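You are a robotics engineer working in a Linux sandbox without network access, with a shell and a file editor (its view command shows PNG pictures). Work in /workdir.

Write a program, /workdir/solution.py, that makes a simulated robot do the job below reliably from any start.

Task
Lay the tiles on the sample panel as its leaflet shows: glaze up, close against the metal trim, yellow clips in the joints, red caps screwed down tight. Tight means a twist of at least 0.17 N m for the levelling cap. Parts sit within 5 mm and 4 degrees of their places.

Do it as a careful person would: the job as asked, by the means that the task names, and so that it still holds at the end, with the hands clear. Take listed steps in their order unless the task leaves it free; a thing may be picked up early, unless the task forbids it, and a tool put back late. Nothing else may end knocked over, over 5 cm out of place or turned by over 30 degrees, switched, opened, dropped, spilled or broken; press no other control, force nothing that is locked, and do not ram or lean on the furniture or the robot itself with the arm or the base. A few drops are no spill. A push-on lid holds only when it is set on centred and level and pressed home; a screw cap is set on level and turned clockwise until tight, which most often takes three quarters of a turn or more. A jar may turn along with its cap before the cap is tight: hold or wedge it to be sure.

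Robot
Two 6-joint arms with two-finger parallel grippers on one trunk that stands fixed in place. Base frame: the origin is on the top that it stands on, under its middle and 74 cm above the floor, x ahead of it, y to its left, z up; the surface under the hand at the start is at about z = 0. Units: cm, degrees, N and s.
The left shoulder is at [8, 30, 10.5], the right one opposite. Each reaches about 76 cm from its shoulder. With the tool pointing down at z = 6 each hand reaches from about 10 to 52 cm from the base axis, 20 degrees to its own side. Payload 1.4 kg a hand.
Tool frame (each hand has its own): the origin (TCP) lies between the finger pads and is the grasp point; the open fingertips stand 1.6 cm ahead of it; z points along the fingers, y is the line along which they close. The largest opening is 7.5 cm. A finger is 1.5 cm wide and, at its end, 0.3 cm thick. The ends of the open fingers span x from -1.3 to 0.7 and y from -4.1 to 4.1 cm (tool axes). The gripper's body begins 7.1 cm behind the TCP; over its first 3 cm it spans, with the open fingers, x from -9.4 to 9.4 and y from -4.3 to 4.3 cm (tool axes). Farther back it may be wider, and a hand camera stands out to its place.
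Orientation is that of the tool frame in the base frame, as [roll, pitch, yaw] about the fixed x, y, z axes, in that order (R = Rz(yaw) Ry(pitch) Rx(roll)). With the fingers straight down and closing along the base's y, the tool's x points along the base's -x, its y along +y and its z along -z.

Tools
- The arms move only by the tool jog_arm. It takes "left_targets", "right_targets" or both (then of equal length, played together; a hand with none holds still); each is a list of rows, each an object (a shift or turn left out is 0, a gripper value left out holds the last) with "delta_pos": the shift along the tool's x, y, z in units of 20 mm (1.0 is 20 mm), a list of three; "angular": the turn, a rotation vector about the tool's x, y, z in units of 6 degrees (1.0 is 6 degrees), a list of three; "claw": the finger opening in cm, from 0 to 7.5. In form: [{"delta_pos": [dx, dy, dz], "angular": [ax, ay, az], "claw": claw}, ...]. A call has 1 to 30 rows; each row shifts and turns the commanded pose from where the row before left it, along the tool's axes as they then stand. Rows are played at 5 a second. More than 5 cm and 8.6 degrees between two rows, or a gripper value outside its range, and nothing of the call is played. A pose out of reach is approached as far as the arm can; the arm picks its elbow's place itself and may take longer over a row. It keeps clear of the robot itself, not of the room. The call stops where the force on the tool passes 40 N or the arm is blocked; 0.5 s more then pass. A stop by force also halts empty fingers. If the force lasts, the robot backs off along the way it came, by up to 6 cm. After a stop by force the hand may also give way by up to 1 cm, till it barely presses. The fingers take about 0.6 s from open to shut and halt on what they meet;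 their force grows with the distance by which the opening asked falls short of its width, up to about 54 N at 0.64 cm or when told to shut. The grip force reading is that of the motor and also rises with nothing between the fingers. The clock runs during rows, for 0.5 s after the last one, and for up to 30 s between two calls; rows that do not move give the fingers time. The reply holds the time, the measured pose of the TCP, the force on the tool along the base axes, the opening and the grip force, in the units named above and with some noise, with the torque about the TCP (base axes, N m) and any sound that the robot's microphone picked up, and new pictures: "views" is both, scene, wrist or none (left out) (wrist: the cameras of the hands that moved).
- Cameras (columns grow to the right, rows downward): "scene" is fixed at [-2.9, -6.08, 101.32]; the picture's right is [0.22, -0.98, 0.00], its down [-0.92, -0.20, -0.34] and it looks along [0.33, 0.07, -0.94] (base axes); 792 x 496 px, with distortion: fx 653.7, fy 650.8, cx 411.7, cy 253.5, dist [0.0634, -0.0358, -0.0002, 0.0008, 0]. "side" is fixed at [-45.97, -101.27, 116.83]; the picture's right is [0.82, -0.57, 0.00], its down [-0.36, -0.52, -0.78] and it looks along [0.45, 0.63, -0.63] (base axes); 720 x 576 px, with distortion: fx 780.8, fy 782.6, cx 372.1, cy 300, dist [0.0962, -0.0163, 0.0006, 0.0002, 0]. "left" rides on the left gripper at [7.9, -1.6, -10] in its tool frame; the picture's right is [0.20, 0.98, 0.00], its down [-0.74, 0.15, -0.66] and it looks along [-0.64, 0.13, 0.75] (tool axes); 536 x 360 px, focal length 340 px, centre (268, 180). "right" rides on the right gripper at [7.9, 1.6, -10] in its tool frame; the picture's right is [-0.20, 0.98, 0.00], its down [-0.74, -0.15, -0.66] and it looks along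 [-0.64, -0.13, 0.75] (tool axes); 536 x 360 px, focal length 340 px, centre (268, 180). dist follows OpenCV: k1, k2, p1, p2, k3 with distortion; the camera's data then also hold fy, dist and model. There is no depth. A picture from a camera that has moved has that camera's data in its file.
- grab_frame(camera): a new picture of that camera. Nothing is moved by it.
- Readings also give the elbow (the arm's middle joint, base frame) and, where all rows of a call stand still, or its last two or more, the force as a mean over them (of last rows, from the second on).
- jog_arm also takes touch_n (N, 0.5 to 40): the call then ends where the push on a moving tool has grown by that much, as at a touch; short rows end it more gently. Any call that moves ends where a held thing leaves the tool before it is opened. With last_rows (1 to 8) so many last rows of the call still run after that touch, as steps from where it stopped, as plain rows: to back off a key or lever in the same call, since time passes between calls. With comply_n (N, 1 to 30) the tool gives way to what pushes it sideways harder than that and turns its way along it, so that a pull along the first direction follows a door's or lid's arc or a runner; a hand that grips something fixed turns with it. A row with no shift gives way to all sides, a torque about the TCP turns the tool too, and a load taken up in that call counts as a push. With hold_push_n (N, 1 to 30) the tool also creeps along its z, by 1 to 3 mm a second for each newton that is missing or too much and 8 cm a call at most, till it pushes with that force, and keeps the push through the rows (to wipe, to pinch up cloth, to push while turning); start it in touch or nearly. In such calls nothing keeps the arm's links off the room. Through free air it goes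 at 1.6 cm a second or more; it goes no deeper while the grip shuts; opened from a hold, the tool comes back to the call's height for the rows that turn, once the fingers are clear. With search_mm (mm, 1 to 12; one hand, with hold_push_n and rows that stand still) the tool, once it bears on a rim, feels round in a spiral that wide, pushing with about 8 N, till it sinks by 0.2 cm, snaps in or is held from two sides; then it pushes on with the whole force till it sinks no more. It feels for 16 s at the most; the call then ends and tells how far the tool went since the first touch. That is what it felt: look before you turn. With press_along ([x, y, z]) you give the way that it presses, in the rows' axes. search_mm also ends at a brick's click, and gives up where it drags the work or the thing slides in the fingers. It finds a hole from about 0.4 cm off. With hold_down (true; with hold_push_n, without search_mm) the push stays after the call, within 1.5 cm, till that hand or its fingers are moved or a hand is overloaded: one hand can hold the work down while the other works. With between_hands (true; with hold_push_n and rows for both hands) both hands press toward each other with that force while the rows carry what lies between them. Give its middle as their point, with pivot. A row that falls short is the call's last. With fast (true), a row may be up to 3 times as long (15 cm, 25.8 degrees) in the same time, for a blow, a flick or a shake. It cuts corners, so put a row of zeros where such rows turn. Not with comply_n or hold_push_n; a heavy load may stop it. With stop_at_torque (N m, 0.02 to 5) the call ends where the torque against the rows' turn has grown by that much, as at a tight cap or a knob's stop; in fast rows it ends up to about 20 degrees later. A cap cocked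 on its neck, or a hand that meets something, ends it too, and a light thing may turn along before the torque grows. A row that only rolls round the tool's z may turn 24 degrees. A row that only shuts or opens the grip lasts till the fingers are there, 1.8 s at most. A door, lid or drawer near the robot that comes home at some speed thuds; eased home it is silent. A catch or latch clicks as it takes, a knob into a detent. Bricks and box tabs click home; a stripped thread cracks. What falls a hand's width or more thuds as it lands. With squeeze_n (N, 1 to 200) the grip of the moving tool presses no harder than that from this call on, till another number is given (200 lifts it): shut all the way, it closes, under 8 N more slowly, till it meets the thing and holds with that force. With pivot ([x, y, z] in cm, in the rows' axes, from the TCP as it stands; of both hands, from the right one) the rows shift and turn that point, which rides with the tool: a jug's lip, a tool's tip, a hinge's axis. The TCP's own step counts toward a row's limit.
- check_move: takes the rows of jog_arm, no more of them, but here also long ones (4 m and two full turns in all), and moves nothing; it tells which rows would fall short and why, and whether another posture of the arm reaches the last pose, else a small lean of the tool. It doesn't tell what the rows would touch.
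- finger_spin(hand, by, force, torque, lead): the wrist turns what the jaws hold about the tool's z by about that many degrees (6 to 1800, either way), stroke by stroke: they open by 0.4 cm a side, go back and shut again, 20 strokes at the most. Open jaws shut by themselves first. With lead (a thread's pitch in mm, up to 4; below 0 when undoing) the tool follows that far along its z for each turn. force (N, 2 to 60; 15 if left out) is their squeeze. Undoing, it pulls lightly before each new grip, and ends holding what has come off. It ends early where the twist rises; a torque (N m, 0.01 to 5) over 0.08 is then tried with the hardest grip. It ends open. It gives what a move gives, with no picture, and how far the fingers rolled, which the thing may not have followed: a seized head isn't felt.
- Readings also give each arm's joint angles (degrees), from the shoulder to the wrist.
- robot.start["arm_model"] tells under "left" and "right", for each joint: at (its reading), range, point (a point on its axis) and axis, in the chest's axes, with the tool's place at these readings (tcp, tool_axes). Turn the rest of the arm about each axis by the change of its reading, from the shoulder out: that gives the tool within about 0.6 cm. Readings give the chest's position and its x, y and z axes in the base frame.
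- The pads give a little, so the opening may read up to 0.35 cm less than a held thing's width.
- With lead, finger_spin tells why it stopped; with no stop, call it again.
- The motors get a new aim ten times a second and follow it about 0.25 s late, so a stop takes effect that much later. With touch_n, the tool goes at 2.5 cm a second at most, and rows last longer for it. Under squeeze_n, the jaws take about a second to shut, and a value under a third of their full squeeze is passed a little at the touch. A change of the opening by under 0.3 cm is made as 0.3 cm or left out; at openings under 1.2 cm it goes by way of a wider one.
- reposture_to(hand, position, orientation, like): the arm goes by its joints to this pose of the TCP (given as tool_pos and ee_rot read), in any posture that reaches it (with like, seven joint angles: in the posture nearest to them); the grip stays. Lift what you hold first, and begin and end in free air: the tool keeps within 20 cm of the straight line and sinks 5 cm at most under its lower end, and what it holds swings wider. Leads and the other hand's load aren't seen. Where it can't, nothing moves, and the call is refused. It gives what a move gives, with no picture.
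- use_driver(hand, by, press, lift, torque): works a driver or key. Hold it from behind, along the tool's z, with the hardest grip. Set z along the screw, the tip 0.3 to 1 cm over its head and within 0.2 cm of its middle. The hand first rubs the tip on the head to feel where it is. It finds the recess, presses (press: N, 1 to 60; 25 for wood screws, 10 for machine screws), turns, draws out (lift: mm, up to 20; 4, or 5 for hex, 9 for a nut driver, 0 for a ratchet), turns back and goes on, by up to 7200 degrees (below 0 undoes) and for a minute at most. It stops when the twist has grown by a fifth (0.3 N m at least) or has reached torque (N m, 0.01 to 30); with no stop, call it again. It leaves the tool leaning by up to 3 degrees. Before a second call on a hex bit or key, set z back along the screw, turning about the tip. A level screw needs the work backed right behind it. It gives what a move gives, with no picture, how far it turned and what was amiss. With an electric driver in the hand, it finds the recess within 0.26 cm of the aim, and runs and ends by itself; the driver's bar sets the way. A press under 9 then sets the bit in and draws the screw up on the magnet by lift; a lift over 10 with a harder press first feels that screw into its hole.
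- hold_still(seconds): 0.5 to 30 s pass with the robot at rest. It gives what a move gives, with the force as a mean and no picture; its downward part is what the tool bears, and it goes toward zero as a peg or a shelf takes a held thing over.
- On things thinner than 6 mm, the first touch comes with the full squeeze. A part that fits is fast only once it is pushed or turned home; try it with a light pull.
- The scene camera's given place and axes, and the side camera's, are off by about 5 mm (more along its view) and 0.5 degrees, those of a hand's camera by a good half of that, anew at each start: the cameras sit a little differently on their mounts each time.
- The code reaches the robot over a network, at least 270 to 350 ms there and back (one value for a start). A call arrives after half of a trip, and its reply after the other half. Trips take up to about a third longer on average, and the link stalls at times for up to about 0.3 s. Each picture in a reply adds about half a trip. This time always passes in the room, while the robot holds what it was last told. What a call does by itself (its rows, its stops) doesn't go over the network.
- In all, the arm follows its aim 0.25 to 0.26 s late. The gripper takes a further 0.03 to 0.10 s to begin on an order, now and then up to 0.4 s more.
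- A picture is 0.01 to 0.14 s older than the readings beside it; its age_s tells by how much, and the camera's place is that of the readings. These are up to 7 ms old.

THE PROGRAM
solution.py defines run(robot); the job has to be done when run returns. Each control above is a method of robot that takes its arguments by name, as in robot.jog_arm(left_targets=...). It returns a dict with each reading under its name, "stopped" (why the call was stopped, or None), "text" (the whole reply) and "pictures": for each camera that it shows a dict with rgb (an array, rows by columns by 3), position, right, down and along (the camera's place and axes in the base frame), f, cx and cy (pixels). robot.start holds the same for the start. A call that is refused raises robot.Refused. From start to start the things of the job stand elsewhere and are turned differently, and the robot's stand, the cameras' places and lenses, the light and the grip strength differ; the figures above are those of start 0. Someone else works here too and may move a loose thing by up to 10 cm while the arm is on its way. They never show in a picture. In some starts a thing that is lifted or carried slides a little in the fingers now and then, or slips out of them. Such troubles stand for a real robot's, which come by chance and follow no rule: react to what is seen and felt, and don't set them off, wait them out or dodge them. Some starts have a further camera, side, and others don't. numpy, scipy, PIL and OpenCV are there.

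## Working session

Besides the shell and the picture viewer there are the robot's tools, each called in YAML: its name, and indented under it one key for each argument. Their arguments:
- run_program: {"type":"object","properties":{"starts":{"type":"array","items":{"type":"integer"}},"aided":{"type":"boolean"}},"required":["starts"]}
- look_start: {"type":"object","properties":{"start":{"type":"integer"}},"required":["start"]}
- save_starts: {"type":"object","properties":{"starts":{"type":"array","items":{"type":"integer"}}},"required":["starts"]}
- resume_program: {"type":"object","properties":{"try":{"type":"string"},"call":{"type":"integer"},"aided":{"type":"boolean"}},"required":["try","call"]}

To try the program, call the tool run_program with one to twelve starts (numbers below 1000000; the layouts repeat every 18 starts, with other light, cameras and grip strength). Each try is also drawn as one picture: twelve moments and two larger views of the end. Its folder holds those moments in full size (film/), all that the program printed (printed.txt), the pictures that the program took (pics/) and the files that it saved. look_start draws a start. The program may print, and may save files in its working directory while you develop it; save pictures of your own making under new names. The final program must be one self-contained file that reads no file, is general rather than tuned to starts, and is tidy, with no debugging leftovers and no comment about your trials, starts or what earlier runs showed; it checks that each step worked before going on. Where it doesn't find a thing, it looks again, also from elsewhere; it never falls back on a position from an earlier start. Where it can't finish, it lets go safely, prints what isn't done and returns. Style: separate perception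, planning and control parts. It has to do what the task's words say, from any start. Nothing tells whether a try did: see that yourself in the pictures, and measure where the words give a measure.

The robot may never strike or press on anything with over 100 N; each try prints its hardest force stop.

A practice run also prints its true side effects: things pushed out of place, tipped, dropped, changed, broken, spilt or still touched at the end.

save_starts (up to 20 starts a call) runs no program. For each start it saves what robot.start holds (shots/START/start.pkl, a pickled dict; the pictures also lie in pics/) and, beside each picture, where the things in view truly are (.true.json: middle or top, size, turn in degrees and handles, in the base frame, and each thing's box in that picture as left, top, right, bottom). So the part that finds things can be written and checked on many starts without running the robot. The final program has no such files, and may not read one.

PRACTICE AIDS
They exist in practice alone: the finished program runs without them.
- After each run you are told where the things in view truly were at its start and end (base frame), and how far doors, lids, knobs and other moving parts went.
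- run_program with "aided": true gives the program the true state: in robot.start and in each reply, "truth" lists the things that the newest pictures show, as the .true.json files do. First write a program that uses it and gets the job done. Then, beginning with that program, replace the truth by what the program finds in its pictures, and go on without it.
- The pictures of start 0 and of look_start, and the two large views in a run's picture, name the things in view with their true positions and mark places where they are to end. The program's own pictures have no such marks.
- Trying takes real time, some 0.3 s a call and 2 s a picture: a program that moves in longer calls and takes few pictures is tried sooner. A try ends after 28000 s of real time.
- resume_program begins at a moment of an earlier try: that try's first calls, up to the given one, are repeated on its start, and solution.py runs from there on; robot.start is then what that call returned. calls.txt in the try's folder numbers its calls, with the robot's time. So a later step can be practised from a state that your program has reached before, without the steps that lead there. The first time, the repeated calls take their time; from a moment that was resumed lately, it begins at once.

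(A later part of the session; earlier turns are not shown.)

```bash
cd /workdir && cat src/40_state.py
```

```text
# ======================================================================================
# Perception: what is known of the arms and the bench
# ======================================================================================

class Setback(Exception):
    """A step did not work; it may be tried again after a new look."""


class Calibration:
    """A Kalman filter over the panel's place and over what each arm's readings miss: for each
    joint an offset and a give under the hand's weight, a shift of the arm's base, a misfit of the
    hand on the wrist, and a small drift of the tool that fades as it travels. Its frame is the
    scene camera's base frame."""

    OFFSETS, GIVES, BASE, WRIST, DRIFT = slice(0, 6), slice(6, 12), slice(12, 15), slice(15, 21), slice(21, 27)
    ARM = {"left": np.arange(27), "right": np.arange(27, 54)}
    PANEL = np.arange(54, 57)
    GIVE = np.array([0, 0.01, 0.02, 0.075, 0.08, 0.05]) * DEG
    DRIFT_SPREAD = np.r_[[0.1] * 3, [0.25 * DEG] * 3]
    HAND_MASS_AT, USUAL_LEVERS = (-3, 0, -10), np.array([0, 35, 24, 0, 0, 0])

    def __init__(self, start):
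        self.chains = {hand: Chain(start, hand) for hand in HANDS}
        arm = np.r_[np.zeros(6), self.GIVE, np.zeros(15)]
        doubt = np.r_[np.array([0.7, 0.6, 0.6, 2.5, 2, 2]) * DEG, 0.3 * self.GIVE + 0.01 * DEG, 1.3, 1.3, 0.3,
                      [0.15] * 3, [0.3 * DEG] * 3, self.DRIFT_SPREAD]
        self.state = np.r_[arm, arm, np.zeros(3)]
        self.covariance = np.diag(np.r_[doubt, doubt, np.zeros(3)] ** 2)
        self.last_seen_from = {hand: np.eye(4) for hand in HANDS}

    def panel(self, state=None):
        x, y, yaw = (self.state if state is None else state)[self.PANEL]
        return flat_pose((x, y, 0), yaw)

    def place_panel(self, pose):
        self.state[self.PANEL] = pose[0, 3], pose[1, 3], yaw_of(pose)
        self.covariance[self.PANEL] = self.covariance[:, self.PANEL] = 0
        self.doubt_panel(0.4, 1.2 * DEG)

    def doubt_panel(self, shift, turn):
        """Allows for the panel having slid, and having turned about its middle."""
        swing = turn * np.r_[np.cross(EZ, -self.panel()[:3, :3] @ PANEL_MIDDLE)[:2], 1]
        self.covariance[np.ix_(self.PANEL, self.PANEL)] += np.diag([shift ** 2, shift ** 2, 0]) + np.outer(swing, swing)

    def bends(self, hand, angles, state=None):
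        """By how much the joints truly stand off these readings."""
        arm = (self.state if state is None else state)[self.ARM[hand]]
        pose, points, axes = self.chains[hand].forward(angles)
        levers = self.chains[hand].jacobian(make_pose(apply(pose, self.HAND_MASS_AT)), points, axes)[2]
        return arm[self.OFFSETS] - arm[self.GIVES] * (levers + self.USUAL_LEVERS)

    def tool(self, hand, angles, reading=None, state=None):
        """The tool's true pose at these joint readings; its own reading is finer than theirs."""
        arm, chain = (self.state if state is None else state)[self.ARM[hand]], self.chains[hand]
        pose = chain.forward(angles + self.bends(hand, angles, state))[0]
        if reading is not None:
            pose = pose @ inv(chain.forward(angles)[0]) @ reading
        return shifted(nudged(pose @ nudged(np.eye(4), arm[self.WRIST]), arm[self.DRIFT]), arm[self.BASE])

    def angles_for(self, hand, tool, seed=None):
        """The joint readings at which the tool is truly at this pose, limits aside, or None."""
        arm = self.state[self.ARM[hand]]
        flange = nudged(shifted(tool, -arm[self.BASE]), -arm[self.DRIFT]) @ inv(nudged(np.eye(4), arm[self.WRIST]))
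        true = self.chains[hand].inverse(flange, seed)
        return None if true is None else true - self.bends(hand, true - self.bends(hand, true))

    def arrive(self, hand, reading):
        """Lets the drift fade for the way that the tool has come since its last look."""
        way = step_between(self.last_seen_from[hand], reading)
        kept = 0.95 * np.exp(-norm(way[:3]) / 20 - norm(way[3:]) / (70 * DEG))
        drift = self.ARM[hand][self.DRIFT]
        self.state[drift] *= kept
        self.covariance[drift] *= kept
        self.covariance[:, drift] *= kept
        self.covariance[drift, drift] += (1 - kept ** 2) * self.DRIFT_SPREAD ** 2
        self.last_seen_from[hand] = reading

    def slopes(self, hand, angles):
        """How the panel's pose, as seen from the hand, changes with each part of the state."""
        tool, panel = self.tool(hand, angles), self.panel()
        slopes = np.zeros((6, len(self.state)))
        for i in np.r_[self.ARM[hand], self.PANEL]:
            state = self.state.copy()
            state[i] += 1e-5
            slopes[:, i] = step_between(panel, tool @ inv(self.tool(hand, angles, None, state)) @ self.panel(state)) / 1e-5
        return slopes

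    def expected_spread(self, slopes):
        return slopes @ self.covariance @ slopes.T

    def surprise(self, slopes, seen):
        step = step_between(self.panel(), seen)
        return step @ np.linalg.solve(self.expected_spread(slopes), step)

    def absorb(self, hand, angles, slopes, fit):
        """Takes in a fit of the panel that was made with the expected spread as its prior."""
        expected, tool = self.expected_spread(slopes), self.tool(hand, angles)
        gain = self.covariance @ slopes.T @ inv(expected)
        for _ in range(3):
            self.state += gain @ step_between(tool @ inv(self.tool(hand, angles)) @ self.panel(), fit.pose)
        self.covariance -= gain @ (expected - fit.covariance) @ gain.T
        self.covariance = (self.covariance + self.covariance.T) / 2


class Part:
    """A tile, clip or cap. It is sure once a hand's camera has measured its pose."""

    def __init__(self, kind, pose, sure=False):
        self.kind, self.pose, self.sure = kind, pose, sure
        self.slot, self.held, self.grips_tried = None, False, []

    @property
    def middle(self):
        return apply(self.pose, self.kind.middle)

    @property
    def loose(self):
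        return self.slot is None and not self.held


class Bench:
    """Where the board, the panel and the parts are."""

    def __init__(self, calibration):
        self.calibration, self.board, self.parts = calibration, np.eye(4), []

    @property
    def panel(self):
        return self.calibration.panel()

    def loose(self, kind):
        return [part for part in self.parts if part.kind is kind and part.loose]

    def carry_along(self, former_panel):
        """Moves what lies on the panel with it, after the panel's pose has changed."""
        for part in self.parts:
            if part.slot is not None:
                part.pose = self.panel @ inv(former_panel) @ part.pose

    def in_work_area(self, places):
        local = (np.asarray(places)[..., :2] - self.board[:2, 3]) @ self.board[:2, :2]
        return ((local > BOARD[0][:2] - (26, 6)) & (local < BOARD[1][:2] + (5, 6))).all(-1)

    def on_panel(self, point, margin=0.0):
        local = apply(inv(self.panel), point)[:2]
        return bool((local > PANEL_LOW[:2] - margin).all() and (local < PANEL_HIGH[:2] + margin).all())

    def on_rack(self, part):
        """Whether a tile lies squarely on a rack."""
        local = inv(self.board) @ part.pose
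        return (part.kind.shape == "tile" and abs(local[0, 1]) < 0.12 and np.abs(local[1, 3] - np.array(RACKS)).min() < 1.5
                and np.abs(local[0, 3] - np.array(RACK_PLACES)).min() < 1.5)

    def offset(self, slot, part):
        """How far a part is off a slot, in the panel's frame: its shift and its turn."""
        local = inv(self.panel) @ part.pose
        return local[:3, 3] - slot.pose[:3, 3], (yaw_of(local) + np.pi / 2) % np.pi - np.pi / 2

    def faces(self, but=None):
        """The boxes on whose top a part may lie."""
        boxes = [(self.board, *size) for size in (BOARD, *RAILS)]
        boxes += [(self.panel, *size) for size in (*TRIMS, (PANEL_LOW, np.r_[PANEL_HIGH[:2], RIB_TOP]))]
        return boxes + [(part.pose, *standing(TILE)) for part in self.parts
                        if part.kind.shape == "tile" and part is not but and part.sure and not part.held]

    def heights(self, places, but=None):
        """The height of the topmost face at each place."""
        places = np.asarray(places, np.float32)[..., :2]
        heights = np.zeros(places.shape[:-1], np.float32)
        for pose, low, high in self.faces(but):
            local = (places - pose[:2, 3]) @ pose[:2, :2]
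            inside = ((local > low[:2]) & (local < high[:2])).all(-1)
            heights = np.maximum(heights, inside * (pose[2, 3] + high[2] + local @ pose[2, :2]))
        return heights

    def levels_near(self, pose, kind, but=None):
        """The heights of the faces that a part at about this pose may stand on."""
        levels = np.unique(self.heights(apply(pose, footprint(kind)), but).round(2))
        return [*levels, *[SLAB_TOP] * (kind is CLIP and self.on_panel(pose[:3, 3]))]

    def resting_steps(self, tile, steps):
        """Completes level steps from a tile's flat pose with the rise and tilt at which it would rest."""
        pose, points = flat_pose(tile.pose[:3, 3], yaw_of(tile.pose)), footprint(tile.kind)
        arms = (points @ pose[:3, :3].T)[None]
        turns = steps[:, 5, None, None]
        heights = self.heights(pose[:3, 3] + steps[:, None, :3] + np.cos(turns) * arms + np.sin(turns) * np.cross(EZ, arms), tile)
        slopes = np.array(list(itertools.product((0, -5, 5, -10, 10, -16, 16, -24, 24, -32, 32),
                                                 (0, -3, 3, -6, 6, -9, 9, -12, 12, -16, 16, -20, 20)))) * DEG
        middles = np.array([(heights - (points[:, :2] @ np.sin(slope)).astype(np.float32)).max(1) for slope in slopes])
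        best = (middles + 0.3 * norm(slopes, axis=1)[:, None]).argmin(0)
        tilts = np.c_[slopes[best, 1], -slopes[best, 0], 0 * best] @ pose[:3, :3].T
        rises = middles[best, np.arange(len(steps))] - pose[2, 3]
        return pose, steps + np.c_[np.outer(rises, EZ), tilts]

    def blockers(self, but=None, panel=None):
        """The boxes that may hide something from a camera, if need be with the panel at another pose."""
        move = np.eye(4) if panel is None else panel @ inv(self.panel)
        boxes = [(move @ self.panel, *size) for size in (*TRIMS, (PANEL_LOW + 0.15, PANEL_HIGH - 0.15))]
        for part in self.parts:
            if part is not but and (part.sure or part.kind.shape == "tile"):
                pose = part.pose if part.held else move @ part.pose
                boxes += [(pose, low - 0.04, high + 0.04) for low, high in part.kind.boxes]
        return boxes

    def note(self, kind, pose, sure):
        """Enters a loose part, in place of one of its kind that was thought to be about there."""
        middle = apply(pose, kind.middle)
        near = [part for part in self.loose(kind) if norm((part.middle - middle)[:2]) < 2.2]
        if not near:
            self.parts.append(Part(kind, pose, sure))
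            return self.parts[-1]
        part = min(near, key=lambda part: norm(part.middle - middle))
        turned = kind.shape == "tile" and abs(part.pose[:3, 0] @ pose[:3, 1]) > 0.12
        if sure or turned or not part.sure or norm((part.middle - middle)[:2]) > 1.5:
            part.pose, part.sure = pose, sure
        return part


class Eyes:
    """Takes pictures and keeps the calibration and the bench up to date with them."""

    HELD_SPREAD = {"tile": spread((0.5, 0.1, 0.12), np.array([2, 3, 1.2]) * DEG),
                   "clip": spread((0.3, 0.15, 0.15), np.array([1, 1.5, 1.5]) * DEG),
                   "cap": spread((0.4, 0.12, 0.2), np.array([2.5, 5, 1]) * DEG)}

    def __init__(self, link, bench):
        self.link, self.bench, self.calibration = link, bench, bench.calibration
        pictures = link.robot.start["pictures"]
        self.given_mounts = {hand: inv(link.tools[hand]) @ View(pictures[hand]).pose for hand in HANDS}
        self.mounts, self.finger_views = dict(self.given_mounts), {hand: [] for hand in HANDS}

    def learn_mount(self, arm, picture):
        view = View(picture, arm.opening)
        view.pose = self.given_mounts[arm.hand]
        self.finger_views[arm.hand].append(view)
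        mount = camera_mount(self.finger_views[arm.hand])
        if mount is not None:
            self.mounts[arm.hand] = mount

    def look(self, arm, learn_mount=False):
        """A hand's view, posed on the bench. Measures the part in the hand and the panel on the way."""
        picture = self.link.picture(arm.hand)
        if learn_mount:
            self.learn_mount(arm, picture)
        view = View(picture, arm.opening)
        view.pose = self.mounts[arm.hand]
        view.mask_gripper(np.eye(4))
        if arm.load is not None:
            self.measure_load(arm, view)
        self.calibration.arrive(arm.hand, arm.reading)
        view.pose = arm.tool @ self.mounts[arm.hand]
        view.shows_panel = self.measure_panel(arm, view)
        if arm.load is not None:
            arm.load.pose = view.pose @ inv(self.mounts[arm.hand]) @ arm.in_hand
        return view

    def measure_load(self, arm, view):
        kind = arm.load.kind
        edges, doubt = part_edges(kind), self.HELD_SPREAD[kind.shape]
        fit = fit_part(view, kind, arm.in_hand, doubt, reach=8)
        if fit.share < 0.85 or kind.shape == "tile":
            steps = step_grid((2.4, 0.2), None, (0.8, 0.2), None, (16 * DEG, 2 * DEG), None)
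            start = search_edges(view, edges, arm.in_hand, steps)
            other = fit_part(view, kind, start, doubt, reach=6)
            fit = other if other.merit > fit.merit + 12 else fit
        if fit.share < 0.5 or fit.agreed < 15:
            raise Setback(f"the {kind.name} is not seen in the hand")
        arm.in_hand = fit.pose
        view.load_fit = fit  #dev

    def measure_panel(self, arm, view):
        """Fits the panel if enough of it shows, and corrects the calibration and the view's pose."""
        calibration, former = self.calibration, self.bench.panel
        if arm.load is not None:
            arm.load.pose = arm.tool @ arm.in_hand
        points = apply(former, np.vstack([edge[0] for edge in panel_edges(view, former)]))
        shown = (view.shows(points) & ~hidden(view.pose[:3, 3], points, self.bench.blockers())).sum()
        if shown < 30:
            return False
        slopes = calibration.slopes(arm.hand, arm.angles)
        expected = calibration.expected_spread(slopes)
        wide = expected + spread(1.0, 1.5 * DEG)

        def fit_from(start, doubt):
            return fit_edges([view], panel_edges, former, doubt, self.bench.blockers(panel=start), start)

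        def merit(fit):
            return fit.merit - 2 * min(calibration.surprise(slopes, fit.pose), 35)

        fits = [fit_from(former, expected)]
        if fits[0].share < 0.9 and shown >= 70:
            steps = step_grid((1.2, 0.3), (1.6, 0.08), None, None, None, None)
            fits.append(fit_from(search_edges(view, panel_edges, former, steps, self.bench.blockers(), span=2), wide))
        if max(fit.share for fit in fits) < 0.8 and shown >= 70:
            parts = [apply(part.pose, piece) for part in self.bench.parts if not part.loose for piece in part.kind.pieces]
            start = search_panel(view, former, view.cover(parts, 4))
            fits += [] if start is None else [fit_from(start, wide)]
        best, slides, along_ribs = max(fits, key=merit), np.arange(-3.5, 3.5, 0.04), former[:3, 0]
        offsets = slides + (best.pose - former)[:3, 3] @ along_ribs
        scores = slide_scores(view, best.pose, slides, self.bench.blockers(panel=best.pose))
        slide = slides[np.argmax(scores - np.minimum(offsets ** 2 / (along_ribs @ expected[:3, :3] @ along_ribs), 16))]
        if abs(slide) > 0.25:
            best = fit_from(best.pose @ make_pose(slide * EX), wide)
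        view.panel_fit = best  #dev
        if best.share < 0.62 + 0.25 * np.exp(-best.agreed / 60) or best.agreed < (25 if best is fits[0] else 60):
            return False
        if calibration.surprise(slopes, best.pose) > 30:
            calibration.doubt_panel(1.0, 3 * DEG)
        calibration.absorb(arm.hand, arm.angles, slopes, fit_from(best.pose, calibration.expected_spread(slopes)))
        self.bench.carry_along(former)
        view.pose = arm.tool @ self.mounts[arm.hand]
        return True

    def shown_share(self, view, part, pose=None):
        """How much of a part's outline lies in the free part of the view."""
        pose = part.pose if pose is None else pose
        points = apply(pose, np.vstack([edge[0] for edge in part_edges(part.kind)(view, pose)]))
        return (view.shows(points) & ~hidden(view.pose[:3, 3], points, self.bench.blockers(part))).mean()

    def settled(self, view, part, fit):
        """The fit with the part flat on the face under it, if that suits the picture as well."""
        level = min(self.bench.levels_near(fit.pose, part.kind, part), key=lambda level: abs(level - fit.pose[2, 3]))
        if tilt_of(fit.pose) > (3 if part.kind.shape == "tile" else 9) * DEG or abs(level - fit.pose[2, 3]) > 0.7:
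            return fit
        flat = flat_pose(view.on_level(view.project(fit.pose[:3, 3]), level), yaw_of(fit.pose))
        doubt = spread((0.5, 0.5, 0.03 if view.shows_panel else 0.1), np.array([0.3, 0.3, 5]) * DEG)
        other = fit_part(view, part.kind, flat, doubt, self.bench.blockers(part), reach=4)
        return other if other.agreed >= 0.85 * fit.agreed else fit

    def measure(self, view, part):
        """Measures a loose part that is about where it is thought to be."""
        blockers, within = self.bench.blockers(part), 0.75 if part.sure else 2.0
        turn = None if part.kind is CAP else (6 * DEG, 1.5 * DEG) if part.sure else (10 * DEG, 2 * DEG)
        start, steps = part.pose, step_grid(*[(within, 0.15 if part.sure else 0.2)] * 2, None, None, None, turn)
        if part.kind.shape == "tile" and not part.sure:
            start, steps = self.bench.resting_steps(part, steps)
        start = search_edges(view, part_edges(part.kind, blockers), start, steps, blockers)
        fit = fit_part(view, part.kind, start, spread((0.5, 0.5, 0.3), np.array([3, 3, 5]) * DEG), blockers)
        fit = self.settled(view, part, fit)
        view.part_fit = fit  #dev
        if fit.share < 0.6 or fit.agreed < 25:
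            return False
        part.pose, part.sure = fit.pose, True
        return True

    def locate(self, view, part, within):
        """Measures a part that stands level on the panel, up to so far along the panel's axes from
        where it is thought to be. Gives the deviations that remain along these axes."""
        blockers, axes = self.bench.blockers(part), np.kron(np.eye(2), self.bench.panel[:3, :3])
        turn = None if part.kind is CAP else (6 * DEG, 1.5 * DEG)
        steps = step_grid(*[(distance, 0.12) for distance in within], None, None, turn) @ axes.T
        doubt = axes @ spread(0.02 + 0.7 * np.array(within), np.array([0.1, 0.1, 5]) * DEG) @ axes.T
        starts = part.pose, search_edges(view, part_edges(part.kind, blockers), part.pose, steps, blockers)
        fit = max((fit_part(view, part.kind, start, doubt, blockers, reach=5, noise=1.9) for start in starts), key=lambda fit: fit.merit)
        view.part_fit = fit  #dev
        if fit.share < (0.45 if part.kind.shape == "tile" else 0.55) or fit.agreed < 12:
            return np.full(3, np.inf)
        part.pose = flat_pose(np.r_[fit.pose[:2, 3], (fit if within[2] else part).pose[2, 3]], yaw_of(fit.pose))
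        return np.sqrt(np.diag(axes.T @ fit.covariance @ axes)[:3])

    def unexplained(self, view, kind, margin):
        """The kind's colour in the view, without the parts that are laid or held."""
        mask = colour_mask(view, kind)
        for part in self.bench.parts:
            if part.kind is kind and not part.loose:
                mask &= ~silhouette(view, kind, part.pose, margin)
        return mask

    def grounded(self, view, place):
        """Follows the ray through a place to 1.3 cm over the face under it. Gives that face's point."""
        pixel = view.project(place)
        for level in (TILE_TOP, RIB_TOP, RACK_TOP, BOARD_TOP, 0.0):
            place = view.on_level(pixel, level + 1.3)
            if self.bench.heights(place) > level - 0.3:
                break
        return place - 1.3 * EZ

    def detect(self, view):
        """Measures each loose clip and cap that a hand's view shows whole."""
        for kind in (CLIP, CAP):
            for patch, place, area in blobs(view, self.unexplained(view, kind, 6), 2.0):
                if not (1.5 < area < 40 and norm(place - view.pose[:3, 3]) < 27 and self.bench.in_work_area(place)):
                    continue
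                place = self.grounded(view, place)
                near = min(self.bench.loose(kind), key=lambda part: norm(part.middle - place), default=None)
                near = near if near is not None and norm((near.middle - place)[:2]) < 3 else Part(kind, np.eye(4))
                fit, quality = fit_blob(view, kind, patch, place[2], self.bench.blockers(near))
                if quality > 0.78 and self.shown_share(view, near, fit.pose) > 0.8:
                    self.bench.note(kind, self.settled(view, near, fit).pose, True)

    def scene(self, picture, arms):
        view = View(picture)
        for arm in arms:
            view.free[view.cover(arm.hulls())] = 0
        return view

    def find_panel(self, view, anew):
        """Takes the panel's pose from the scene picture, anew or if it is clearly no longer where it was."""
        pose, quality = find_panel(view)
        former = self.bench.panel
        if anew and quality < 0.2:
            raise Setback("the panel is not seen")
        if anew or quality > 0.3 and norm(apply(pose, PANEL_MIDDLE) - apply(former, PANEL_MIDDLE)) > 2.5:
            self.calibration.place_panel(pose)
            self.bench.carry_along(former)

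    def find_loose_parts(self, view):
        """Makes the list of loose parts agree with the scene picture."""
        bench, found = self.bench, []
        for kind in KINDS:
            missing = kind.count - sum(part.kind is kind and not part.loose for part in bench.parts)
            poses = itertools.islice(self.sightings(view, kind), missing + (kind.shape != "tile"))
            seen = [bench.note(kind, pose, False) for pose in poses]
            found += seen + [part for part in bench.loose(kind) if part not in seen][:max(0, missing - len(set(seen)))]
        bench.parts = [part for part in bench.parts if part in found or not part.loose]

    def sightings(self, view, kind):
        """Rough poses of what may be loose parts of a kind, the likeliest first."""
        return self.loose_tiles(view, kind) if kind.shape == "tile" else self.loose_patches(view, kind)

    def loose_tiles(self, view, kind):
        def allowed(places):
            inside = self.bench.in_work_area(places)
            for part in self.bench.parts:
                if part.kind is kind and part.slot is not None:
                    inside &= (np.abs((places - part.pose[:2, 3]) @ part.pose[:2, :2]) > (2.2, 5)).any(2)
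            return inside

        for pose in find_tiles(view, kind, allowed):
            known = min(self.bench.loose(kind), key=lambda part: norm(part.middle - pose[:3, 3]), default=None)
            known = known if known is not None and norm((known.middle - pose[:3, 3])[:2]) < 2.2 else None
            level = np.percentile(self.bench.heights(apply(pose, footprint(kind)), known), 96)
            yield shifted(pose, view.on_level(view.project(pose[:3, 3] + TILE[2] * EZ), level + TILE[2]) - TILE[2] * EZ - pose[:3, 3])

    def loose_patches(self, view, kind):
        places = [self.grounded(view, place) for _, place, area in blobs(view, self.unexplained(view, kind, 4), 1.5)
                  if 2.2 < area < 30 and self.bench.in_work_area(place)]
        laid = [part.middle for part in self.bench.parts if part.kind is kind and part.slot is not None]
        places = [place for place in places if all(norm((place - middle)[:2]) > 3 for middle in laid)]
        return map(make_pose, sorted(places, key=lambda place: norm(place - apply(self.bench.board, PANEL_MIDDLE - 12 * EX))))
```

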